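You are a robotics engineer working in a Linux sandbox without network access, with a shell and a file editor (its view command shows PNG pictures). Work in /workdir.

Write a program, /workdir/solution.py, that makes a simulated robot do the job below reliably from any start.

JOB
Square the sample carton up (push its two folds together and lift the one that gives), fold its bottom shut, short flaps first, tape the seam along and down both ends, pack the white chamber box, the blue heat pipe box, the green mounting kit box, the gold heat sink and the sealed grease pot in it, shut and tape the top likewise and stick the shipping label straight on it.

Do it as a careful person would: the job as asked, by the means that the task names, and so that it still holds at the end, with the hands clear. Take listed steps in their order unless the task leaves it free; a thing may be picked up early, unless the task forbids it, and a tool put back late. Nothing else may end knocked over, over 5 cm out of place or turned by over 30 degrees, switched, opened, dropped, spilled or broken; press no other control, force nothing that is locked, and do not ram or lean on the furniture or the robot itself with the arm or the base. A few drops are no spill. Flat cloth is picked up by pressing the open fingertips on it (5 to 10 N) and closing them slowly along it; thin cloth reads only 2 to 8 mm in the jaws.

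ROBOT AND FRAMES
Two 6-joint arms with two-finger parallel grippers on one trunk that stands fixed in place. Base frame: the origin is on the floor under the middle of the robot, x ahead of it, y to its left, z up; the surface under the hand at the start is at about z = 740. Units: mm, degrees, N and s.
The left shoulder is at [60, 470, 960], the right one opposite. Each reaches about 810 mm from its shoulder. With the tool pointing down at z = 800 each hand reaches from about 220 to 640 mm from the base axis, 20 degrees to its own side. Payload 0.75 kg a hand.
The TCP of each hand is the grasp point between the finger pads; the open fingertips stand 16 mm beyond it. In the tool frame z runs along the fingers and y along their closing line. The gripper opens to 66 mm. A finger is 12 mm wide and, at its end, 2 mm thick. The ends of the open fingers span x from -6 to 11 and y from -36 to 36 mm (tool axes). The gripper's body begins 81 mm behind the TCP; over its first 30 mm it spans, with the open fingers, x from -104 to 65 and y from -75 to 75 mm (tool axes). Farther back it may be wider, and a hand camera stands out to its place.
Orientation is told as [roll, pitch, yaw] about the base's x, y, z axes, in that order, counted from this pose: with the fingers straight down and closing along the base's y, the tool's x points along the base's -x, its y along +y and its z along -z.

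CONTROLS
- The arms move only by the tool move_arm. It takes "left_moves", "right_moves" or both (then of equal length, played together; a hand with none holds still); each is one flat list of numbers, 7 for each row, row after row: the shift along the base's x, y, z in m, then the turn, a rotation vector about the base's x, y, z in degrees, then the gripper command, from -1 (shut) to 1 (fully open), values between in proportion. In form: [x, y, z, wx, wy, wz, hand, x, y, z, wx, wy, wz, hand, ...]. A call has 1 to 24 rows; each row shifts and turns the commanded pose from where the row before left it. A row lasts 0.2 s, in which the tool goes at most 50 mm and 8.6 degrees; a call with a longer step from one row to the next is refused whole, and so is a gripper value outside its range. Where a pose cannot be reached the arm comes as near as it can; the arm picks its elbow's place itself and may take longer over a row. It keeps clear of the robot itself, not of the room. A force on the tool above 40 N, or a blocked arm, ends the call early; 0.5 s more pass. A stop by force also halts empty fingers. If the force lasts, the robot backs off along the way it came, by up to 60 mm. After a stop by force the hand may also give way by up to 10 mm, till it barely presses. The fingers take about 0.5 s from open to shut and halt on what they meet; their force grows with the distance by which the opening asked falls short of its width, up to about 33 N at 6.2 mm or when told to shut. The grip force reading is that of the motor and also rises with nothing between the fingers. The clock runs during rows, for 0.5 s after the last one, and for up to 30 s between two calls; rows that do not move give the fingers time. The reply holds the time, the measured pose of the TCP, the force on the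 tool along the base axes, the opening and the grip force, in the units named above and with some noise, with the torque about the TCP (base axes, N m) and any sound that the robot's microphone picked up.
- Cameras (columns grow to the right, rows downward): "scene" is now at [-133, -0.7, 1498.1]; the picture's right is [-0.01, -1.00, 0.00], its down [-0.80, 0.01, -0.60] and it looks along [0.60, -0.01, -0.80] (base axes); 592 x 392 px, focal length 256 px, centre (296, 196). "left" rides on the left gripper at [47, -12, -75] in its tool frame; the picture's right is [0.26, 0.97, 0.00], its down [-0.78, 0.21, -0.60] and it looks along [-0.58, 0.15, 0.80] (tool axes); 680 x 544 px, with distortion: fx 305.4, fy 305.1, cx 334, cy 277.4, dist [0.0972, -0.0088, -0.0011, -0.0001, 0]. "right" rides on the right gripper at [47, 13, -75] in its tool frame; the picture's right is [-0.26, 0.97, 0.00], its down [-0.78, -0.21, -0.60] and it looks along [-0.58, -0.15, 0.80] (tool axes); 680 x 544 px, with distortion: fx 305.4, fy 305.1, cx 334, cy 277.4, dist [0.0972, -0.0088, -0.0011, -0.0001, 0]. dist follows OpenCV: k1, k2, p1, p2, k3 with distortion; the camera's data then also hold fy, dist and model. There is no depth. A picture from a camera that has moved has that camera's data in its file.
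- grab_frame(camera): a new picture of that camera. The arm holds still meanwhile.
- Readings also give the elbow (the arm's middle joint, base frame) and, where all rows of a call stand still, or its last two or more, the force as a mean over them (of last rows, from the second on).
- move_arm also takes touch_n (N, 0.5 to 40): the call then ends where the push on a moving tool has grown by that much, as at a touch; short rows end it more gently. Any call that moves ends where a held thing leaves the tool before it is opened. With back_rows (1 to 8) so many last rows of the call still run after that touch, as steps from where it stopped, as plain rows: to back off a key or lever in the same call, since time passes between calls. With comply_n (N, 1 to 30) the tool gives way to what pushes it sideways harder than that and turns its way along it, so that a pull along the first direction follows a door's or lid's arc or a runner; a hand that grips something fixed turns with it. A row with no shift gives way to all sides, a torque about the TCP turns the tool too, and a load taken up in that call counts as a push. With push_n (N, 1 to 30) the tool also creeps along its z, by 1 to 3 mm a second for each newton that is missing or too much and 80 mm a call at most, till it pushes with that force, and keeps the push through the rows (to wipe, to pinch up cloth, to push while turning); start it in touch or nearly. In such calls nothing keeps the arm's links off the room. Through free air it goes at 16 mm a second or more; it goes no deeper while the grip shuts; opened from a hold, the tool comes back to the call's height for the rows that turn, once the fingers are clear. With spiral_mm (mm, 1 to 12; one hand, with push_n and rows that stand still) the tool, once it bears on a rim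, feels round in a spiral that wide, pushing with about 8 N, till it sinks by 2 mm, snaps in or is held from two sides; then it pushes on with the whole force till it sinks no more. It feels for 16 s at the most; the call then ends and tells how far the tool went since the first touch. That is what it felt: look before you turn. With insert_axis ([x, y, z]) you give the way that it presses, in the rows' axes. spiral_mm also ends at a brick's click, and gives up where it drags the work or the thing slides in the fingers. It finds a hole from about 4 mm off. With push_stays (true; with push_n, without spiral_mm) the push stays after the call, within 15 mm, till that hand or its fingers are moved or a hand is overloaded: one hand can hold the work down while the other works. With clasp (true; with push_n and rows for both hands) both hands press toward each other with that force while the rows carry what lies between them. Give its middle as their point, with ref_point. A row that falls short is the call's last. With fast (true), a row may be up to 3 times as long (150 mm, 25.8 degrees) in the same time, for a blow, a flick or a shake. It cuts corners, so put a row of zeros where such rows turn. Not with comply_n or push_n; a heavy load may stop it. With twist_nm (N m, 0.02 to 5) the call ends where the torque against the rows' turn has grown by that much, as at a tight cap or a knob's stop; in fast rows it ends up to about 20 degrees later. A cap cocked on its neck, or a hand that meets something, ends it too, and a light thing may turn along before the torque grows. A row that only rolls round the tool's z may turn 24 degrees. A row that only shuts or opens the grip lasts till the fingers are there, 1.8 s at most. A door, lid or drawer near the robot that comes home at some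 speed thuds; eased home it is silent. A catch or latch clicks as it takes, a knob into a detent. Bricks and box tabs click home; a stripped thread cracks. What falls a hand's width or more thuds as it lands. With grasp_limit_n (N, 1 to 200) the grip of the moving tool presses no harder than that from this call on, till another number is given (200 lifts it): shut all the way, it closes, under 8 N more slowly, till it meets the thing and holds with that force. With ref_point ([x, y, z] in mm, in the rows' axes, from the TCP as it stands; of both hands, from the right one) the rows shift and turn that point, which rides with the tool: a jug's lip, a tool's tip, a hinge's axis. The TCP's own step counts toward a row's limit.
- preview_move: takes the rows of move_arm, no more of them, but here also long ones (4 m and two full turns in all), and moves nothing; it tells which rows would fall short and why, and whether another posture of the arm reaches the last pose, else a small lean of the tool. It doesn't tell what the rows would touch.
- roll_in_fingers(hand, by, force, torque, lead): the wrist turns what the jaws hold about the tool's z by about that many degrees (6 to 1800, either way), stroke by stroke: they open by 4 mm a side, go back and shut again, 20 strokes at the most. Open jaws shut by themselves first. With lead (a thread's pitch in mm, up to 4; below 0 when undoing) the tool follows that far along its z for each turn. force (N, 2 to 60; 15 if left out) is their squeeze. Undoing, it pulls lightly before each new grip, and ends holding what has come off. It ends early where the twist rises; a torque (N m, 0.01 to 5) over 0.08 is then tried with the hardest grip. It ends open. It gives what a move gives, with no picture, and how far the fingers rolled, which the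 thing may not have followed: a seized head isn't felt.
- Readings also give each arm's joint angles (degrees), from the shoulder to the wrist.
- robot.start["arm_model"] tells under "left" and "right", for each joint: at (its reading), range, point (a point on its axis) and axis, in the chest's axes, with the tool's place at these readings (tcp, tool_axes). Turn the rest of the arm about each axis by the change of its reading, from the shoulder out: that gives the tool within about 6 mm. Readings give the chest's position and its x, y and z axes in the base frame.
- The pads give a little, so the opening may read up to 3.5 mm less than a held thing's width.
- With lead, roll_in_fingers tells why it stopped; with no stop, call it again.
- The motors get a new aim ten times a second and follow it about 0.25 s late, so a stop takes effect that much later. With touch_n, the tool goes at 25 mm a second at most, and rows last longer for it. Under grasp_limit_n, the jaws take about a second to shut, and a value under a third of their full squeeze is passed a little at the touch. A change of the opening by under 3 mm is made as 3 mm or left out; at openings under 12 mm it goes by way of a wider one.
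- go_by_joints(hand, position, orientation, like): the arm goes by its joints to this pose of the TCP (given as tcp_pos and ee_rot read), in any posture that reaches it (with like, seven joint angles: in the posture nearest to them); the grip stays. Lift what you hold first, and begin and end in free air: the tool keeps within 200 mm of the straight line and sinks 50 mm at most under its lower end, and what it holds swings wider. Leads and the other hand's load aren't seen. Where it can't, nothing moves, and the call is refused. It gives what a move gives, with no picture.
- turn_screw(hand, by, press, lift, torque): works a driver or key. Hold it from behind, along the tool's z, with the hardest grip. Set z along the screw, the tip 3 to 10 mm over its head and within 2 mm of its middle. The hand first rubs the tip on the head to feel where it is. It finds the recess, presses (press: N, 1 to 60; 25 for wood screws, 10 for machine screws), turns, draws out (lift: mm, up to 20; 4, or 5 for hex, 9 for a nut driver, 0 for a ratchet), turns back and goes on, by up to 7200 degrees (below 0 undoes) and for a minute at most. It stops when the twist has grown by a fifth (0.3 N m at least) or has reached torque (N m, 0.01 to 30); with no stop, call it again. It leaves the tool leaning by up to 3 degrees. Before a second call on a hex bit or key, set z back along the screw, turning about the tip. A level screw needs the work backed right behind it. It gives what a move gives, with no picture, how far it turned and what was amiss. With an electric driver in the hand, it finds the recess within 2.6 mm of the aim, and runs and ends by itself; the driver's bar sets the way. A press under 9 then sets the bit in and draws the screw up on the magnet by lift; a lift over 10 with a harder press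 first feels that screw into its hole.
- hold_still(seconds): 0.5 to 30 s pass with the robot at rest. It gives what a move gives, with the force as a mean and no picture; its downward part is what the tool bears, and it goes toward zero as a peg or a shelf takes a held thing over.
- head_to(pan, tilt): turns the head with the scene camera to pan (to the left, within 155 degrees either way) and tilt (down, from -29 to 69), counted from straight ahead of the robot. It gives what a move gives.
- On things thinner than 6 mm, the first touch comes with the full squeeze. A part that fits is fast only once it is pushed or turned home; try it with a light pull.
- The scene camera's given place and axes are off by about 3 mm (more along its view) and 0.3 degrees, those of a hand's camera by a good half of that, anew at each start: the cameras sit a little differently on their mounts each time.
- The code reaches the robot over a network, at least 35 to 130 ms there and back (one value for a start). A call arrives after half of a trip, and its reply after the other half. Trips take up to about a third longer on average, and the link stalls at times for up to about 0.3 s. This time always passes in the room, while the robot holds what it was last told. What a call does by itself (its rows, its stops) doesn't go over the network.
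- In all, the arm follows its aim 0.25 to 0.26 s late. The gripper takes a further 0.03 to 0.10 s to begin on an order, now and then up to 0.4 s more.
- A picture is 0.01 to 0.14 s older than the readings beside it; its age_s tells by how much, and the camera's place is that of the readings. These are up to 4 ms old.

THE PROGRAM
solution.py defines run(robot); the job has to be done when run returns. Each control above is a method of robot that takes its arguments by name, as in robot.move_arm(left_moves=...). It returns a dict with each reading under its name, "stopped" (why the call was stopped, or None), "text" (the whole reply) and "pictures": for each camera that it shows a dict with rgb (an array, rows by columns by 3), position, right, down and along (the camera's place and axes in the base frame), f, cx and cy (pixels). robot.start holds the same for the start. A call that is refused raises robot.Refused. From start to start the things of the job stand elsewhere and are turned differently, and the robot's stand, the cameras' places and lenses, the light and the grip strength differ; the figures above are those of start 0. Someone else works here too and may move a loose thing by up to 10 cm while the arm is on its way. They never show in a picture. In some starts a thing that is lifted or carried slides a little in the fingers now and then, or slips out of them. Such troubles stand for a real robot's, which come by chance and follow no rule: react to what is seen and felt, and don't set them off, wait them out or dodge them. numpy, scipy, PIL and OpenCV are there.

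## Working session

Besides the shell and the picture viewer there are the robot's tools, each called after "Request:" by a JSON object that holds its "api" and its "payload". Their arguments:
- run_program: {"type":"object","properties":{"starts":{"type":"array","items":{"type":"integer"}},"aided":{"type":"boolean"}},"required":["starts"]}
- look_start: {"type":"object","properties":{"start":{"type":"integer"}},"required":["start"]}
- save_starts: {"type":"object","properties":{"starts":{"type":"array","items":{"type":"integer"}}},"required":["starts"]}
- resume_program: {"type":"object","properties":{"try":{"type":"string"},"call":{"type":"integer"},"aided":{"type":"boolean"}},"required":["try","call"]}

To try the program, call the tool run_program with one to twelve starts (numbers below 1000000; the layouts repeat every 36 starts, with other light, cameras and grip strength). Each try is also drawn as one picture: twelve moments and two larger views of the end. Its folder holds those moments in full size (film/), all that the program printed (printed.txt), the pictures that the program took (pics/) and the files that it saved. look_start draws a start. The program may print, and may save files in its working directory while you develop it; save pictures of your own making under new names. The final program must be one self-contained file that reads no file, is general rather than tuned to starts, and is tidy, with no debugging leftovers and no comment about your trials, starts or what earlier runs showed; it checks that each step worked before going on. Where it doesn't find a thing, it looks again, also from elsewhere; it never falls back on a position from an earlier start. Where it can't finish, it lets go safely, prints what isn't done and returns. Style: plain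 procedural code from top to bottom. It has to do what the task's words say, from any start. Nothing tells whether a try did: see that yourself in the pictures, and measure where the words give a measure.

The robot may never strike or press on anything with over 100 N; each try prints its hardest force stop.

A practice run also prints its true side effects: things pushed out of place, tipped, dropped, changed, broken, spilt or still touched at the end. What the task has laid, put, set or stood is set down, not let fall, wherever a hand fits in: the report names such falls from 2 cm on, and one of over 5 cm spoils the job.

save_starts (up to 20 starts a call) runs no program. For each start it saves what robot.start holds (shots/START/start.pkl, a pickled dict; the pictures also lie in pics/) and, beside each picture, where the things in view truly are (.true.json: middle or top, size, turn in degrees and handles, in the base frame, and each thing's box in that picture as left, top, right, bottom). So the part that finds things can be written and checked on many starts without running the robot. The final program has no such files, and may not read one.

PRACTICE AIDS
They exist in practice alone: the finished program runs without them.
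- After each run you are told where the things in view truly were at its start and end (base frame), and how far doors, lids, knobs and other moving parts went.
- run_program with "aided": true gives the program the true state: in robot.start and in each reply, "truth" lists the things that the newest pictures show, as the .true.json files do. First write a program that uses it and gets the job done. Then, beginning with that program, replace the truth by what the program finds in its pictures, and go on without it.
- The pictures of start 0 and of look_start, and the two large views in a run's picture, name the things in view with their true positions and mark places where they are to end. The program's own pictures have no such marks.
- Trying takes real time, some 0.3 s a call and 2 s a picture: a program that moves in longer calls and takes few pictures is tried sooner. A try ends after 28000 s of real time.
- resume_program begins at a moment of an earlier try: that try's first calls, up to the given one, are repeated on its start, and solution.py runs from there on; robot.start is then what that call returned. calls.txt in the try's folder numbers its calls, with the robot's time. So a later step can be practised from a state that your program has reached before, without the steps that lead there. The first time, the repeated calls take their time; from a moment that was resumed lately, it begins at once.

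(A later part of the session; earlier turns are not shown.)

```bash
cd /workdir/dev; cat mk.sh; cat tp.py; cat e11.py
```

```text
#!/bin/bash
cd /workdir/dev; cat dog.py kin.py vis.py mot.py nav.py "${@:1:$#-1}" devx.py "${@: -1}" > ../solution.py; python3 -m py_compile ../solution.py
ROLLER, GRIP = A(141, -52, 0), A(-46, -17, -6)
GUN_BALLS = np.array([(x, -17, 0, 15) for x in (-140, -115, -90, -65)] + [(33 + 30 * c, 8 + 30 * s, 0, 30) for c, s in map(cs, range(0, 360, 60))] + [(100, -30, 0, 30), (128, -42, 0, 29)], float)
def gun_grip(gun, lean=-12, roll=0, twist=0): return gun[0] + gun[1] @ GRIP, gun[1] @ Rz(twist) @ Rx(roll) @ Ry(-lean) @ DOWN @ Rz(180), 50
def carry(h, thing, shape, kg):
    """Notes that the hand holds a thing, given as (middle, rotation) in the tool's frame."""
    S['in hand'] = thing; S['load'][h] = thing[0], kg; S['held'][h] = np.column_stack([thing[0] + shape[:, :3] @ thing[1].T, shape[:, 3]])
def holding(p, R):
    """The pose of the hand that puts the held thing at p, R."""
    T = R @ S['in hand'][1].T; return p - T @ S['in hand'][0], T, 0
CORNER = A(141, -63, -29)
def rolled(gun, by, up=0):
    """The hand that holds the gun rolled up from its side, the roller's end still on the table."""
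    R = gun[1] @ Rx(by); return holding(gun[0] + gun[1] @ CORNER - R @ CORNER + up * A(0, 0.45, 1), Rz(-up / 7) @ R)
def gun_way(gun):
    grip = next(g for g in (gun_grip(gun, -10, r) + (r,) for r in range(4, 30, 2)) if all(ik('right', *backed(g, d)[:2], margin=3, sides=[-1]) is not None and ik('right', *backed(g, d)[:2], sides=[-1])[3] < 0 for d in (0, 70)))
    flat = gun_grip(gun, -10)
    return grip[:3], (flat[1].T @ (gun[0] - flat[0]), flat[1].T @ gun[1]), [(r, 0) for r in np.linspace(grip[3], 57, 8)] + [(57, z) for z in (10, 30, 60, 100, 140)]
def take_gun(gun):
    grip, thing, way = gun_way(gun)
    tag('gun reach'); travel(right=(ik('right', *backed(grip, 70)[:2], sides=[-1]), 50)); settle('right')
    tag('gun'); go(step=15, wait=1, right=grip); brief('at gun', 'right'); jaws(right=0, wait=4); S['things'].pop('red'); brief('shut', 'right')
    carry('right', thing, GUN_BALLS, 0.1); track(14, right=[rolled(gun, *w) for w in way[:8]]); brief('rolled', 'right')
    carry('right', thing, GUN_BALLS, 0.35); track(25, right=[rolled(gun, *w) for w in way[8:]])
def put_gun(gun):
    grip, thing, way = gun_way(gun)
    tag('back reach'); travel(right=(solve('right', *rolled(gun, *way[-1])[:2]), 0))
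    tag('back'); track(25, right=[rolled(gun, *w) for w in way[:7:-1]]); S['load']['right'] = thing[0], 0.1; track(14, right=[rolled(gun, *w) for w in way[7::-1]] + [(grip[0], grip[1], 0)])
    S['load']['right'], S['held']['right'] = (np.zeros(3), 0), np.zeros((0, 4)); jaws(right=50, wait=3); go(step=20, right=backed(grip, 70))
def gun_at(carton, x, z, rise, y=0):
    """The roller's middle at x, z of the carton, the handle raised by that angle from the way of the stroke."""
    p, R = carton[:2]; G = R @ np.column_stack([A(0, 0, -1), A(1, 0, 0), A(0, -1, 0)]) @ Rz(90 - rise)
    return holding(p + R @ A(x, y, z) - G @ ROLLER, G)
TOP, END = HALF[0] + CARD / 2, (LONG + CARD) / 2
def stroke(carton):
    def far(out, down, rise=110): return gun_at(carton, END + 12 + out, TOP - down, rise)
    def top(x, rise): return gun_at(carton, x, TOP + 2, rise)
    def near(out, down, rise=30): return gun_at(carton, -END - 12 - out, TOP - down, rise)
    return {'start': [far(d, 56) for d in (35, 15, 5, -5, -15, -24, -32, -32)],
            'leg': [far(-32, z) for z in (46, 36, 26, 16, 8)],
            'edge': [far(-32, 0), far(-32, -3, 107), top(92, 102), top(80, 96)],
            'along': [top(x, np.interp(x, (-END, -70, 80), (30, 42, 96))) for x in np.linspace(80, -END + 8, 15)[1:]],
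            'corner': [near(*v) for v in ((-12, -4), (-3, 0), (5, 7), (7, 13), (-6, 16), (-16, 17), (-24, 18))],
            'down': [near(-24, z, a) for z, a in ((27, 32), (36, 34), (45, 36), (54, 38), (62, 40))],
            'cut': [near(-18, 62, a) for a in (47, 54, 60)],
            'off': [near(*v) for v in ((-5, 62, 58), (10, 60, 55), (25, 40, 52), (35, -15, 52))]}
def across(carton, z):
    p, R = carton[:2]; return at_tip(p + R @ A(-75, 0, TOP + z), leaning(-R[:, 0], 25), 66, 8)
def aside(carton, z):
    p, R = carton[:2]; return at_tip(p + R @ A(0, 60, TOP + z), leaning(R[:, 1], 42), 66, 8)
def heard(): return ' '.join(l for l in S['reply']['text'].splitlines() if l.startswith('heard'))
def tape(carton):
    parts = stroke(carton); first = parts['start'][0]
    tag('hold reach'); reach(left=[across(carton, 75)]); settle('left')
    tag('hold'); go(step=12, wait=1, left=across(carton, -16)); st('held')
    tag('tape reach'); travel(right=(solve('right', *shifted(first, 50 * UP)[:2]), 0)); track(12, right=[shifted(first, -8 * UP)] + [first] * 3); measure_gun(); settle('right'); checkpoint('ready')
    for name, part in stroke(carton).items():
        if name == 'along':
            tag('change'); go(step=15, left=across(carton, 25)); go(left=shifted(aside(carton, 25), 15 * carton[1][:, 1])); go(step=12, wait=1, left=aside(carton, -20)); peek('changed')
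        tag(name); track(11, right=part); peek(name)
    go(step=15, left=aside(carton, 60))
WATCH = 1200
def measure_gun():
    g = S['truth'].get('red tape gun')
    if g is None: return log('gun unseen')
    p, R = pose('right'); v = R.T @ (A(*g['centre']) - g['handles'][0]); piv = np.degrees(np.arctan2(v[2], v[0])); side = np.degrees(np.arctan2(-v[1], np.hypot(v[0], v[2]))) - 10.3
    G = Rx(180) @ Ry(piv) @ Rz(side); c = R.T @ (A(*g['centre']) - p); log('gun', piv, side, c.round(), 'grip', (G.T @ -c).round(), width('right'))
    if S['tag'] in ('gun', 'tape reach'): carry('right', (c, G), GUN_BALLS, 0.35)
def peek(t): M = Rz(25) @ S['reply']['right_ft_torque']; st(f'{t} M {M[1]:.2f} w {width("right")}')
def inspect(carton):
    p, R = carton[:2]
    for h, eye, at in (('right', (270, -90, 120), (120, 0, 30)),):
        q = view_joints(h, p + R @ A(*eye), p + R @ A(*at), 0)
        if q is not None: travel(**{h: (q, 66)}); look(h); park(h)
def pipeline():
    gun = A(369, -481, 769), Rz(10)
    S['things']['red'] = [(*gun, A(154, 62, 29))]; take_gun(gun); look('right'); carton = see(); S['things'].pop('red', 0); measure_gun(); checkpoint('gun')
    tape(carton); park('left'); put_gun(gun); park('right'); carton = see(); inspect(carton); checkpoint('taped')
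    turn_over(carton, (347, -55, -25)); S['end'] = ' top'; look('scene'); st('end'); log(S['truth'].get('sample carton inside')); checkpoint('turned')
def main(robot):
    restore(robot, '017_start108', 'long'); pipeline()
```

```bash
cd /workdir/dev; cat sq.py; cat tv.py
```

```text
def cs(a): return np.cos(np.radians(a)), np.sin(np.radians(a))
def tag(t): S['tag'] = t
def track(pace=49.5, **poses):
    if not play({h: through(h, p) for h, p in poses.items()}, pace): raise Trouble('a move was stopped: ' + str(S['reply']['stopped']))
def shifted(g, v, jaw=None): return g[0] + v, g[1], g[2] if jaw is None and len(g) > 2 else jaw
def backed(g, by, jaw=None): return shifted(g, -by * g[1][:, 2], jaw)
def at_tip(tip, R, jaw, x=2.5, y=0): return tip - R @ A(x, y, 16), R, jaw
def leaning(out, tilt, jaw_line=None):
    """A hand that points down and leans towards out; without jaw_line its big camera is on the upper side."""
    z = -out * cs(tilt)[1] - UP * cs(tilt)[0]
    return frame(z, x=out - UP * 0.1) if jaw_line is None else frame(z, y=jaw_line)
def reach(**ways):
    """Brings each hand to the first of its poses, in a wrist posture that suits all of them."""
    ends = {h: plan(h, poses)[0] for h, poses in ways.items()}
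    for h, Q in ends.items():
        if Q is None: raise Trouble(f'the {h} hand cannot follow the way from {np.round(ways[h][0][0])}')
    return travel(**{h: (Q[0], ways[h][0][2]) for h, Q in ends.items()})
def dense(poses, step=30):
    out = [poses[0]]
    for b in poses[1:]: out += line(out[-1], b, rows_for(out[-1], b, step))
    return out
def open_up(flat, height=10, over=121):
    e = Rz(flat[2]) @ A(1, 0, 0); a = np.cross(UP, e); c = A(flat[0], flat[1], TABLE) - 20 * a; gap = 40
    def stop(out, z, tilt=18): return at_tip(c - (205 + out) * e + z * UP, leaning(-e, tilt), 50, -3)
    def fork(tip, tilt=25):
        R = frame(-e * cs(tilt)[1] - UP * cs(tilt)[0], x=-a)
        return at_tip(tip, R, gap, 2.5, np.sign(R[:, 1] @ e) * gap / 2)
    def beside(out, z): return fork(c + (205 + out) * e + z * UP)
    def arc(t):
        tilt = np.interp(t, (20, 60, 100, 160), (25, 40, 40, 10)); (ct, st_), (cw, sw) = cs(t), cs(max(t, 90 - tilt))
        fold = c + (35 + 170 * ct) * e + (4 + 170 * st_) * UP
        seat = CARD * (e * st_ - UP * ct) - (e * cw + UP * sw) * (gap * cs(tilt)[1] - CARD * (1 + ct)) / sw
        return fork(fold + seat * np.interp(t, (10, 35), (0, 1)) + np.interp(t, (9, 25, 50, 70), (22, 13, 2, 0)) * unit(c - 205 * e - fold), tilt)
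    tag('over'); swing(wait=1, right=beside(14, 70), left=stop(12, 70))
    go(step=20, right=beside(14, 15), left=stop(12, 18)); settle(*HANDS)
    tag('down'); go(step=7, wait=1, right=beside(14, -5), left=stop(12, 2)); felt = pose('right')[0][2] - beside(14, 0)[0][2]; st(f'table {felt:.1f}')
    c2 = felt * UP
    go(step=9, wait=1, right=beside(12, felt + height)); miss = pose('right')[0][2] - goal('right')[0][2]; st('level')
    S['trim']['right'][2] -= miss
    go(step=6, right=beside(-19, felt + height), left=stop(-5, 3)); st('touch')
    tag('lift'); track(right=[shifted(arc(t), c2) for t in (3.5, 5, 7, 9, 12)]); st('12')
    track(right=[shifted(arc(t), c2) for t in (15, 19, 24)]); st('24')
    def pressed(t): return shifted(arc(t), c2 - np.interp(t, (66, 84, 95, 120), (0, 3, 3, 0)) * UP)
    T = (30, 36, 42, 48, 54, 60, 66, 72, 78, 84, 88)
    track(right=[pressed(t) for t in T], left=[stop(np.interp(t, (30, 50, 88), (-5, -3, 1)), np.interp(t, (30, 88), (4, 13)), np.interp(t, (24, 88), (18, 44))) for t in T]); st('88')
    tag('bend'); track(left=[shifted(goal('left'), -e * u + UP * v) for u, v in ((8, 3), (18, 14), (35, 40), (60, 80), (85, 120), (110, 160), (140, 190))]); st('left off')
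    track(right=[pressed(t) for t in list(np.linspace(88, over, 10)[1:]) + [over] * S.get('dwell', 2)]); st('over')
    track(right=[shifted(arc(t), c2 + 2 * UP) for t in np.linspace(over, 104, 7)[1:]] + [shifted(arc(t), d * UP) for t, d in ((98, 6), (93, 12), (88, 24), (85, 45), (85, 80))])
def flap_frame(carton, i):
    """Middle of the hinge of the flap on wall i, with its axes: along the hinge, inward, out of the tube."""
    p, R, angle = carton; mid, B, size = carton_boards(angle, np.zeros((2, 4)))[3 * i]
    return p + R @ (mid + size[2] * UP), R @ B
def pinch(carton, i, along, lean, jaw=None, depth=11):
    """The hand that holds flap i by its free edge; lean is towards the end of the hinge that has its sign."""
    H, B = flap_frame(carton, i); side = np.sign(lean) * B[:, 0]
    return H + along * B[:, 0] + (FLAP - depth) * B[:, 2], frame(-B[:, 2] * cs(abs(lean))[0] - side * cs(abs(lean))[1], x=S.get('flip', 1) * side), jaw
def stages(keys, step=30):
    """Poses of the carton, as (middle, rotation, angle), through the given ones."""
    out = [keys[0]]
    for a, b in zip(keys, keys[1:]):
        turn = rvof(b[1] @ a[1].T); n = int(max(np.linalg.norm(b[0] - a[0]) / step, (np.linalg.norm(turn) + abs(b[2] - a[2])) / 6.5)) + 1
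        out += [(a[0] + (b[0] - a[0]) * t, rv(turn * t) @ a[1], a[2] + (b[2] - a[2]) * t) for t in np.arange(1, n + 1) / n]
    return out
def steer(keys, grips, name):
    """Takes the carton by two flaps, leads it through the key poses and lets go."""
    way = stages(keys); ways = {}
    for h, g in grips.items():
        held = [pinch(c, *g) for c in way]; out0, out1 = way[0][1][:, 2], way[-1][1][:, 2]
        ways[h] = [shifted(held[0], out0 * 42 - held[0][1][:, 2] * 15, 56)] + held + [shifted(held[-1], out1 * 48, 56)]
    tag(name + ' reach'); reach(**ways); settle(*HANDS)
    tag(name + ' grip'); go(step=15, wait=1, **{h: w[1] for h, w in ways.items()}); jaws(left=0, right=0, wait=3); st(f"gripped {width('left')} {width('right')}")
    tag(name); track(**{h: w[2:-1] + w[-2:-1] for h, w in ways.items()}); st(f"led {width('left')} {width('right')}")
    jaws(left=56, right=56, wait=3); go(step=20, **{h: w[-1] for h, w in ways.items()}); st('free')
def standing(x, y, yaw, up=0, angle=90): return A(x, y, TABLE + FLAP + HALF[0] + up), Rz(yaw), angle
def clasp(keys, grips, name, squeeze=7):
    """Takes the carton between both hands by two walls, leads it through the key poses and lets go."""
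    way = stages(keys); ways = {}; touch = {}
    for h, (n, w, lean, offset) in grips.items():
        half = np.abs(n) @ A(LONG, WIDE, 0) / 2 + CARD
        def hand(carton, off): return riding(carton, wall_hand(n, w, lean, -1, n * (half + off) + offset))
        ways[h] = [shifted(hand(way[0], 40), 70 * UP), hand(way[0], 22)] + [hand(c, -squeeze) for c in way] + [hand(way[-1], 6), hand(way[-1], 25), shifted(hand(way[-1], 45), 70 * UP)]
    tag(name + ' reach'); reach(**ways); go(wait=1, **{h: w[1] for h, w in ways.items()}); settle(*HANDS)
    tag(name + ' grip'); go(step=7, wait=1, **{h: w[2] for h, w in ways.items()}); st('clasped')
    tag(name); track(**{h: w[3:7] for h, w in ways.items()}); st('lifted'); track(**{h: w[7:-3] + w[-4:-3] for h, w in ways.items()}); st('led')
    track(**{h: dense(w[-3:]) for h, w in ways.items()}); st('free')
def stand_up(carton, place):
    p, R, angle = carton; end = standing(*place); yaw = np.degrees(np.arctan2(R[1, 0], R[0, 0]))
    keys = [(p, R, 90), (p + 40 * UP, R, 90), ((p + end[0]) / 2 * A(1, 1, 0) + 922 * UP, Rz((yaw + place[2]) / 2) @ Rx(45), 90), standing(*place, 20), standing(*place, 10), standing(*place, 4), standing(*place, -2)]
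    clasp(keys, {h: (A(SIDE[h], 0, 0), A(0, -0.9, 0.436), 6, A(0, 35, 0)) for h in HANDS}, 'stand', S.get('squeeze', 14))
def flap_tip(carton, i, angle, radius, along=0, off=0):
    H, B = flap_frame(carton, i); c, s = cs(angle)
    return H + along * B[:, 0] + radius * (B[:, 2] * c + B[:, 1] * s) + (CARD / 2 + off) * (B[:, 2] * s - B[:, 1] * c)
def rest(seconds): S['reply'] = S['robot'].hold_still(seconds=seconds)
def fold_short(carton, top=153):
    def hand(h, t, off=0):
        return at_tip(flap_tip(carton, 2 - int(SIDE[h]), t, np.interp(t, (0, 90, 120, 160), (58, 47, 47, 55)), 0, off), leaning(SIDE[h] * carton[1][:, 0], np.interp(t, (0, 80, 125, 160), (52, 40, 36, 8))), 0, np.interp(t, (35, 60), (-3, 8)))
    ways = {h: [shifted(hand(h, 0, 25), 50 * UP), hand(h, 0, 25), hand(h, 0, 8)] + [hand(h, t) for t in np.linspace(8, top, 15)] for h in HANDS}
    tag('short reach'); reach(**ways); settle(*HANDS)
    tag('short'); track(**{h: dense(w) for h, w in ways.items()}); rest(4); st('folded')
    track(**{h: [hand(h, t) for t in np.linspace(top, 75, 7)[1:]] + [backed(hand(h, 75), d) for d in (30, 70)] for h in HANDS}); st('released')
def fold_long(carton):
    a = carton[1][:, 1]
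    def hand(h, t, off=0):
        return at_tip(flap_tip(carton, 1 + int(-SIDE[h]), t, np.interp(t, (0, 90), (58, 50)), 0, off), leaning(-SIDE[h] * a, np.interp(t, (0, 90), (48, 42)) - 8 * SIDE[h]), 0, np.interp(t, (35, 60), (-3, 8)))
    ways = {h: [shifted(hand(h, 0, 25), 50 * UP), hand(h, 0, 25), hand(h, 0, 8)] + [hand(h, t) for t in (8, 19, 30, 41, 52, 63, 74, 84, 92, 97)] for h in HANDS}
    tag('long reach'); reach(**ways); settle(*HANDS)
    tag('long'); track(**{h: dense(w) for h, w in ways.items()}); rest(4); st('folded')
    track(**{h: [hand(h, t) for t in (80, 65, 50, 40)] + [backed(hand(h, 40), d) for d in (25, 50)] for h in HANDS}); st('released')
def wall_hand(n, w, lean, camera, spot):
    """Carton frame: both open fingertips on the wall at spot, whose normal is n; the fingers lean towards w."""
    R = frame(-n * cs(lean)[0] + w * cs(lean)[1], x=-camera * w - camera * n * 0.5)
    return spot - R @ A(8 if camera > 0 else -3, 0, 16), R
def riding(carton, hand, jaw=66): return carton[0] + carton[1] @ hand[0], carton[1] @ hand[1], jaw
def turn_over(carton, place):
    """Clasps the long walls, turns the carton end over end and stands it on its taped bottom."""
    p, R = carton[:2]; yaw = np.degrees(np.arctan2(R[1, 0], R[0, 0])); end = A(place[0], place[1], TABLE + CARD / 2 + HALF[0]); high = TABLE + 200
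    def hand(h, share, z, off):
        n = A(0, -SIDE[h], 0); w = Ry(210) @ UP; lean = cs(np.interp(share, (0, 1), (-12, 20)))
        T = frame(-n * lean[0] - w * lean[1], x=-w); C = Rz(yaw + wrap(place[2] - yaw) * share) @ Ry(-180 * share); mid = p + (end - p) * share
        return A(mid[0], mid[1], z) + C @ (n * (WIDE / 2 + CARD / 2 + off) - 18 * UP - T @ A(np.interp(share, (0.2, 0.55), (-3, 8)), 0, 16)), C @ T, 66
    squeeze = -13
    ways = {h: [shifted(hand(h, 0, p[2], 40), 90 * UP), hand(h, 0, p[2], 22)] + [hand(h, 0, z, squeeze) for z in (p[2], p[2] + 25, p[2] + 50)] + [hand(h, t, high, squeeze) for t in np.linspace(0.02, 0.9, 21)] + [hand(h, t, end[2] + z, squeeze) for t, z in ((0.94, 125), (0.97, 95), (1, 65), (1, 40), (1, 20), (1, 10), (1, 4), (1, -2), (1, -2))] + [hand(h, 1, end[2], 6), hand(h, 1, end[2] + 5, 25), hand(h, 1, end[2] + 130, 45)] for h in HANDS}
    tag('turn reach'); reach(**ways); go(wait=1, **{h: w[1] for h, w in ways.items()}); settle(*HANDS)
    tag('turn grip'); go(step=7, wait=1, **{h: w[2] for h, w in ways.items()}); st('clasped')
    tag('turn'); track(**{h: w[3:6] for h, w in ways.items()}); st('lifted'); track(**{h: w[6:-3] for h, w in ways.items()}); st('led')
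    tag('turn off'); track(**{h: dense(w[-3:]) for h, w in ways.items()}); st('free')
```

```bash
cd /workdir/dev; cat kin.py; cat mot.py
```

```text
import numpy as np, cv2, time, pickle
from scipy.spatial.transform import Rotation as Rot
from scipy.optimize import least_squares
DOWN = np.diag([-1.0, 1.0, -1.0])
SIDE = {'left': -1.0, 'right': 1.0}
LIMITS = np.array([[-175, 175], [-104, 70], [2, 178], [-175, 175], [-105, 126], [-175, 175]], float)
def A(*v): return np.array(v, float)
def unit(v):
    v = np.asarray(v, float); return v / np.linalg.norm(v)
def rot_of(rpy): return Rot.from_euler('xyz', rpy, degrees=True).as_matrix() @ DOWN
def rpy_of(R): return Rot.from_matrix(R @ DOWN).as_euler('xyz', degrees=True)
def rv(v): return cv2.Rodrigues(np.radians(np.asarray(v, float)))[0]
def rvof(R): return np.degrees(Rot.from_matrix(R).as_rotvec())
def Rx(a):
    c, s = np.cos(np.radians(a)), np.sin(np.radians(a)); return np.array([[1, 0, 0], [0, c, -s], [0, s, c]])
def Ry(a):
    c, s = np.cos(np.radians(a)), np.sin(np.radians(a)); return np.array([[c, 0, s], [0, 1, 0], [-s, 0, c]])
def Rz(a):
    c, s = np.cos(np.radians(a)), np.sin(np.radians(a)); return np.array([[c, -s, 0], [s, c, 0], [0, 0, 1]])
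def wrap(a): return (a + 180) % 360 - 180
def frame(z, y=None, x=None):
    z = unit(z)
    if y is not None:
        y = np.asarray(y, float); y = unit(y - z * (y @ z)); x = np.cross(y, z)
    else:
        x = np.asarray(x, float); x = unit(x - z * (x @ z)); y = np.cross(z, x)
    return np.column_stack([x, y, z])
def shoulder(h): return A(60, -470 * SIDE[h], 960)
def chain(h, q):
    R1 = Rz(q[0]); R2 = R1 @ Ry(q[1]); R3 = R2 @ Ry(q[2]); R4 = R3 @ Rz(q[3]); R5 = R4 @ Ry(q[4]); R6 = R5 @ Rz(q[5])
    s = shoulder(h); e = s + R2 @ A(59.55, 0, 300); w = e + 300 * R3[:, 2]
    return w + 199.7 * R6[:, 2], R6, np.array([s, s, e, e, w, w]), np.array([R1[:, 2], R2[:, 1], R3[:, 1], R4[:, 2], R5[:, 1], R6[:, 2]])
def fk(h, q): return chain(h, q)[:2]
def ik(h, p, R, near=None, margin=1.0, sides=(1, -1)):
    w = p - 199.7 * R[:, 2] - shoulder(h)
    up, d = np.hypot(59.55, 300), np.linalg.norm(w)
    c = (d * d - up * up - 300 ** 2) / (2 * up * 300)
    if abs(c) > 0.995: return None
    bend = np.arccos(c); lean = np.degrees(np.arctan2(59.55, 300))
    a1 = np.degrees(np.arctan2(w[1], w[0]))
    a2 = np.degrees(np.arctan2(np.hypot(w[0], w[1]), w[2]) - np.arctan2(300 * np.sin(bend), up + 300 * np.cos(bend))) - lean
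    a3 = np.degrees(bend) + lean
    M = (Rz(a1) @ Ry(a2 + a3)).T @ R
    out = []
    for s in sides:
        q = A(a1, a2, a3, np.degrees(np.arctan2(s * M[1, 2], s * M[0, 2])), s * np.degrees(np.arccos(np.clip(M[2, 2], -1, 1))), np.degrees(np.arctan2(s * M[2, 1], -s * M[2, 0])))
        if np.all(q > LIMITS[:, 0] + margin) and np.all(q < LIMITS[:, 1] - margin): out.append(q)
    if not out: return None
    near = A(0, 0, 90, 0, 60, 0) if near is None else near
    return min(out, key=lambda q: np.abs(q - near)[3:].sum())
def joints_of(r, h):
    q = np.array(r[h + '_joint angles'], float)[[0, 1, 3, 4, 5, 6]]
    return q * A(SIDE[h], 1, 1, SIDE[h], 1, SIDE[h])
def project(cam, P):
    c = (np.asarray(P, float) - cam['p']) @ cam['R']
    z = np.maximum(c[..., 2], 1e-3); x, y = c[..., 0] / z, c[..., 1] / z
    k1, k2, p1, p2 = cam['dist'][:4]
    r2 = np.minimum(x * x + y * y, 3.5); g = 1 + k1 * r2 + k2 * r2 * r2
    return np.stack([cam['fx'] * (x * g + 2 * p1 * x * y + p2 * (r2 + 2 * x * x)) + cam['cx'], cam['fy'] * (y * g + p1 * (r2 + 2 * y * y) + 2 * p2 * x * y) + cam['cy']], -1)
def rays(cam, uv):
    uv = np.asarray(uv, float).reshape(-1, 1, 2)
    K = np.array([[cam['fx'], 0, cam['cx']], [0, cam['fy'], cam['cy']], [0, 0, 1]])
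    xy = cv2.undistortPoints(uv, K, cam['dist']).reshape(-1, 2)
    return np.column_stack([xy, np.ones(len(xy))]) @ cam['R'].T
def on_plane(cam, uv, z):
    d = rays(cam, uv); return cam['p'] + d * ((z - cam['p'][2]) / d[:, 2])[:, None]
def camera_of(pic):
    R = np.column_stack([pic['right'], pic['down'], pic['along']]).astype(float)
    u, _, v = np.linalg.svd(R)
    return {'p': np.array(pic['position'], float), 'R': u @ v, 'fx': float(pic['f']), 'fy': float(pic.get('fy', pic['f'])), 'cx': float(pic['cx']), 'cy': float(pic['cy']), 'dist': np.array(pic.get('dist', [0] * 5), float), 'rgb': pic.get('rgb')}
S = {}
HANDS = ('left', 'right')
UP = A(0, 0, 1)
class Trouble(Exception):
    """A step did not work and cannot be mended."""
def read_pose(h):
    r = S['reply']; return np.array(r[h + '_tcp_pos'], float), rot_of(r[h + '_ee_rot'])
def joints(h): return joints_of(S['reply'], h) + S['offset'][h]
def pose(h):
    q = joints_of(S['reply'], h); p, R = read_pose(h)
    (p0, R0), (p1, R1) = fk(h, q), fk(h, q + S['offset'][h])
    return p + p1 - p0, R1 @ R0.T @ R
def force(h): return np.array(S['reply'][h + '_force'], float)
def width(h): return float(S['reply'][h + '_width'])
def weight_torque(h, q):
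    p, R, at, axes = chain(h, q); s, e, w = at[0], at[2], at[4]; g = np.zeros(6)
    for last, c, kg in ((1, (s + e) / 2, 0.8), (2, e + 0.35 * (w - e), 0.32), (3, e + 0.85 * (w - e), 0.42), (5, p - R @ A(-10, 0, 125), 0.85), (5, p + R @ S['load'][h][0], S['load'][h][1])):
        g[:last + 1] += (np.cross((c - at[:last + 1]) / 1000, A(0, 0, -9.81 * kg)) * axes[:last + 1]).sum(1)
    return g
def aim_for(h, q, way):
    """The pose to command so that the soft joints come to rest at q after turning the given way."""
    g = weight_torque(h, q)
    p, R = fk(h, q - S['offset'][h] - A(0, 0.177, 0.05, 0.17, 0.5, 0) * g + way * A(0.22, 0.68 + 0.074 * abs(g[1]), 0.52, 0.3, 0.3, 0.22))
    return p + S['trim'][h], R
def begin(robot):
    S.update(robot=robot, reply=robot.start, offset={h: np.zeros(6) for h in HANDS}, fix={c: np.zeros(6) for c in HANDS + ('scene',)}, jaw={h: 66.0 for h in HANDS}, load={h: (np.zeros(3), 0) for h in HANDS}, aim={}, goal={}, way={}, trim={}, things={}, held={h: np.zeros((0, 4)) for h in HANDS})
    for h in HANDS: resync(h)
def resync(h):
    """After a stop the command lies where the arm is."""
    S['goal'][h] = joints(h); S['way'][h] = np.zeros(6); S['trim'][h] = np.zeros(3); S['aim'][h] = aim_for(h, S['goal'][h], 0)
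def anchor(h):
    """Sets the command anew in free air, so that it is known exactly."""
    resync(h); p, R = aim_for(h, S['goal'][h], 0)
    S['reply'] = S['robot'].go_by_joints(hand=h, position=p.tolist(), orientation=rpy_of(R).tolist()); S['aim'][h] = p, R
def play(paths, pace=49.5, **options):
    """paths[h]: list of (true joint angles, jaw opening), one for each row. Tells whether it ran to its end."""
    n = max(len(p) for p in paths.values()); rows = {h: [] for h in paths}; aims = {h: [] for h in paths}
    for i in range(n):
        step = {}
        for h, path in paths.items():
            q, jaw = path[min(i, len(path) - 1)]; d = q - S['goal'][h]
            S['way'][h] = np.where(np.abs(d) > 0.03, np.sign(d), S['way'][h]); S['goal'][h] = q
            if jaw is not None: S['jaw'][h] = jaw
            old, new = S['aim'][h], aim_for(h, q, S['way'][h]); S['aim'][h] = new
            step[h] = (new[0] - old[0], rvof(new[1] @ old[1].T), old)
        parts = max(1, int(np.ceil(max(max(np.linalg.norm(a) / pace, np.linalg.norm(b) / min(8.55, pace / 2.5)) for a, b, _ in step.values()))))
        for h, (a, b, old) in step.items():
            rows[h] += [[*(a / parts / 1000), *(b / parts), np.clip(S['jaw'][h] / 33 - 1, -1, 1)]] * parts
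    for i in range(0, len(rows[h]), 24):
        S['reply'] = S['robot'].move_arm(**{h + '_moves': [float(v) for row in rows[h][i:i + 24] for v in row] for h in rows}, **options)
        if S['reply']['stopped'] or 'out of reach' in S['reply']['text']:
            for h in paths: resync(h)
            return False
    return True
def solve(h, p, R, near=None):
    q = ik(h, np.asarray(p, float), R, sides=[np.sign(S['goal'][h][4])])
    if q is None: raise Trouble(f'the {h} hand cannot reach {np.round(p)}')
    return q
def through(h, poses):
    path, q = [], S['goal'][h]
    for p, R, jaw in poses:
        q, old = solve(h, p, R, q), q; path.append((q, jaw))
        if np.abs(q - old).max() > 45: raise Trouble(f'the {h} wrist would have to turn over at {np.round(p)}')
    return path
def plan(h, poses):
    """Joint angles for all poses in the wrist posture that has most room, and that room in degrees."""
    best = (None, -9)
    for side in (1, -1):
        Q = [ik(h, *poses[0][:2], sides=[side])]
        for p, R, *_ in poses[1:]:
            if Q[-1] is not None: Q.append(ik(h, p, R, sides=[side]))
        if Q[-1] is None or (len(Q) > 1 and np.abs(np.diff(Q, axis=0)).max() > 90): continue
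        Q = np.array(Q)
        room = min((Q - LIMITS[:, 0]).min(), (LIMITS[:, 1] - Q).min(), np.abs(Q[:, 4]).min() - 8, Q[:, 2].min() - 25)
        if room > best[1] and best[1] < 3: best = (Q, room)
    return best
def jump(h, q):
    """Goes by the joints, also into the wrist's other posture."""
    S['trim'][h] = np.zeros(3); way = np.sign(q - S['goal'][h]); p, R = aim_for(h, q, way)
    like = np.insert((q - S['offset'][h]) * A(SIDE[h], 1, 1, SIDE[h], 1, SIDE[h]), 2, 0)
    S['reply'] = S['robot'].go_by_joints(hand=h, position=p.tolist(), orientation=rpy_of(R).tolist(), like=like.tolist())
    S['goal'][h], S['way'][h], S['aim'][h] = q, way, (p, R)
    if S['reply']['stopped']: resync(h)
    return not S['reply']['stopped']
def line(a, b, n):
    turn = rvof(b[1] @ a[1].T)
    return [(a[0] + (b[0] - a[0]) * t, rv(turn * t) @ a[1], b[2] if len(b) > 2 else None) for t in np.arange(1, n + 1) / n]
def rows_for(a, b, step):
    return max(1, int(np.ceil(max(np.linalg.norm(b[0] - a[0]) / step, np.linalg.norm(rvof(b[1] @ a[1].T)) / min(8, step / 3)))))
def goal(h): return fk(h, S['goal'][h])
def go(step=40, wait=0, options=None, **goals):
    n = max(rows_for(goal(h), g, step) for h, g in goals.items())
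    paths = {h: through(h, line(goal(h), g, n)) for h, g in goals.items()}
    return play({h: p + p[-1:] * wait for h, p in paths.items()}, **(options or {}))
def swing(wait=0, **goals):
    """Goes by the joints; a goal is (joint angles, jaw) or (position, rotation, jaw)."""
    for h in goals: S['trim'][h] = np.zeros(3)
    ends = {h: g[0] if len(g[0]) == 6 else solve(h, g[0], g[1]) for h, g in goals.items()}; n = 1
    for h, q in ends.items():
        P = [fk(h, S['goal'][h] + (q - S['goal'][h]) * t) for t in np.linspace(0, 1, 11)]
        n = max([n, int(np.abs(q - S['goal'][h]).max() / 10) + 1] + [int(10 * max(np.linalg.norm(a[0] - b[0]) / 45, np.linalg.norm(rvof(a[1] @ b[1].T)) / 7.8)) + 1 for a, b in zip(P, P[1:])])
    return play({h: [(S['goal'][h] + (q - S['goal'][h]) * min(1, (i + 1) / n), goals[h][-1]) for i in range(n + wait)] for h, q in ends.items()})
def jaws(wait=3, options=None, **openings):
    return play({h: [(S['goal'][h], w)] * wait for h, w in openings.items()}, **(options or {}))
def settle(*hands):
    """In free air: trims the command by most of what the hand has missed its goal by."""
    for h in hands: S['trim'][h] = np.clip(S['trim'][h] + 0.8 * (goal(h)[0] - pose(h)[0]), -8, 8)
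def look(name):
    raw = prepare(camera_of(S['robot'].grab_frame(camera=name)['pictures'][name]))
    raw['name'] = name
    if name != 'scene':
        raw['q'] = joints_of(S['reply'], name); p, R = fk(name, raw['q'])
        raw['mount'] = (R.T @ (raw['p'] - p), R.T @ raw['R'])
    raw['told'] = (raw['p'], raw['R'])
    return corrected(raw, S['offset'].get(name), S['fix'][name])
def corrected(cam, offset, fix):
    p, R = cam['told']
    if cam['name'] != 'scene':
        t, T = fk(cam['name'], cam['q'] + offset); p, R = t + T @ cam['mount'][0], T @ cam['mount'][1]
    return dict(cam, p=p + R @ fix[:3], R=R @ rv(fix[3:]))
def mirror(h, v): return A(v[0], v[1] * SIDE[h], v[2])
def park(*hands):
    swing(**{h: (A(SIDE[h] * 20, -25, 115, 0, 75, SIDE[h] * 20), 66) for h in hands})
def top_view(cam, image, z, box, cell):
    X, Y = np.meshgrid(np.arange(box[0], box[1], cell), np.arange(box[2], box[3], cell), indexing='ij')
    P = np.stack([X, Y, X * 0 + z], -1); uv = project(cam, P).astype(np.float32)
    uv[(P - cam['p']) @ cam['R'][:, 2] < 10] = -9
    return cv2.remap(image, uv[..., 0], uv[..., 1], cv2.INTER_LINEAR)
FLAT = carton_boards(2, np.zeros((2, 4)))
def find_flat(cam):
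    card = np.where(cam['light'] < cam['dark'], 0, np.where((cam['share'] > 0.25) & (cam['share'] < 0.68), 1, -1)).astype(np.float32)
    box, cell = (-20, 800, -560, 400), 5; seen = top_view(cam, card, TABLE + 12, box, cell); best = (-1, None)
    u, v = np.meshgrid(np.arange(-56, 57) * cell, np.arange(-56, 57) * cell, indexing='ij')
    for yaw in range(-140, -39, 3):
        c, s = np.cos(np.radians(yaw)), np.sin(np.radians(yaw)); a, b = np.abs(u * c + v * s), np.abs(v * c - u * s)
        score = cv2.filter2D(seen, -1, np.where((a < 205) & (b < 137), 1, np.where((a < 225) & (b < 157), -1, 0)).astype(np.float32), borderType=cv2.BORDER_CONSTANT)
        i, j = np.unravel_index(score.argmax(), score.shape)
        if score[i, j] > best[0]: best = (score[i, j], A(box[0] + i * cell, box[2] + j * cell, yaw))
    if best[0] < 2200: return None
    x, n, _, _ = fit_outline(lambda x: ([cam], placed(FLAT, *flat_pose(*x))), best[1], [20, 20, 5], [6, 4, 3])
    return x if n > 20 else None
def view_joints(h, eye, target, roll):
    """Joint angles that put the hand's camera near eye with the target in the clear part of its picture."""
    for _ in range(14):
        z = unit(target - eye); R = frame(z, x=A(-1, 0, 0)); q = ik(h, eye + 75 * z, R, margin=0)
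        if q is not None:
            q[5] = roll; R = fk(h, q)[1] @ Ry(20); q = ik(h, eye - R @ A(47, 0, -75), R, q, margin=4)
        if q is not None and q[2] > 40 and q[4] > 15: return q
        eye = eye + 15 * unit(shoulder(h) - eye) * A(1, 1, 0)
def calibrate(scene, flat):
    mid = A(flat[0], flat[1], TABLE); cams = [scene]
    for h in HANDS:
        for offset, roll in (((-20, -130, 340), 10), ((-130, -110, 300), 70), ((-20, -300, 260), 120), ((110, -200, 290), -10), ((-40, -220, 340), -80)):
            q = view_joints(h, np.clip(mid + mirror(h, offset), (270, -900, 0), (560, 900, 2000)), mid, roll * SIDE[h])
            if q is not None: swing(wait=2, **{h: (q, 66)}); cams.append(look(h))
        park(h)
    def world(x):
        offset = {'left': x[3:9], 'right': x[9:15]}; fix = {'left': x[15:21], 'right': x[21:27], 'scene': x[27:33]}
        return [corrected(c, offset.get(c['name']), fix[c['name']] + slack) for c, slack in zip(cams, x[33:].reshape(-1, 6))], placed(FLAT, *flat_pose(*x[:3]))
    spread = np.r_[10, 10, 2, [0.5, 0.5, 0.5, 1.5, 1.5, 1.5] * 2, [0.6, 0.6, 1, 0.08, 0.08, 0.08] * 2, 3, 3, 5, 0.3, 0.3, 0.3, [1, 1, 1, 0.12, 0.12, 0.12] * len(cams)]
    x, n, error, total = fit_outline(world, np.r_[flat, 0 * spread[3:]], spread, [45, 30, 20, 10, 5, 3, 3, 2, 2], gap=10)
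    S['offset'] = {'left': x[3:9], 'right': x[9:15]}; S['fix'] = {'left': x[15:21], 'right': x[21:27], 'scene': x[27:33]}
    for h in HANDS: S['goal'][h] = S['goal'][h] + S['offset'][h]
    log('calibrated', x[:3], n, total, error, x[3:9], x[9:15], x[15:33], np.abs(x[33:].reshape(-1, 6)).max(0))
    return x[:3]
```

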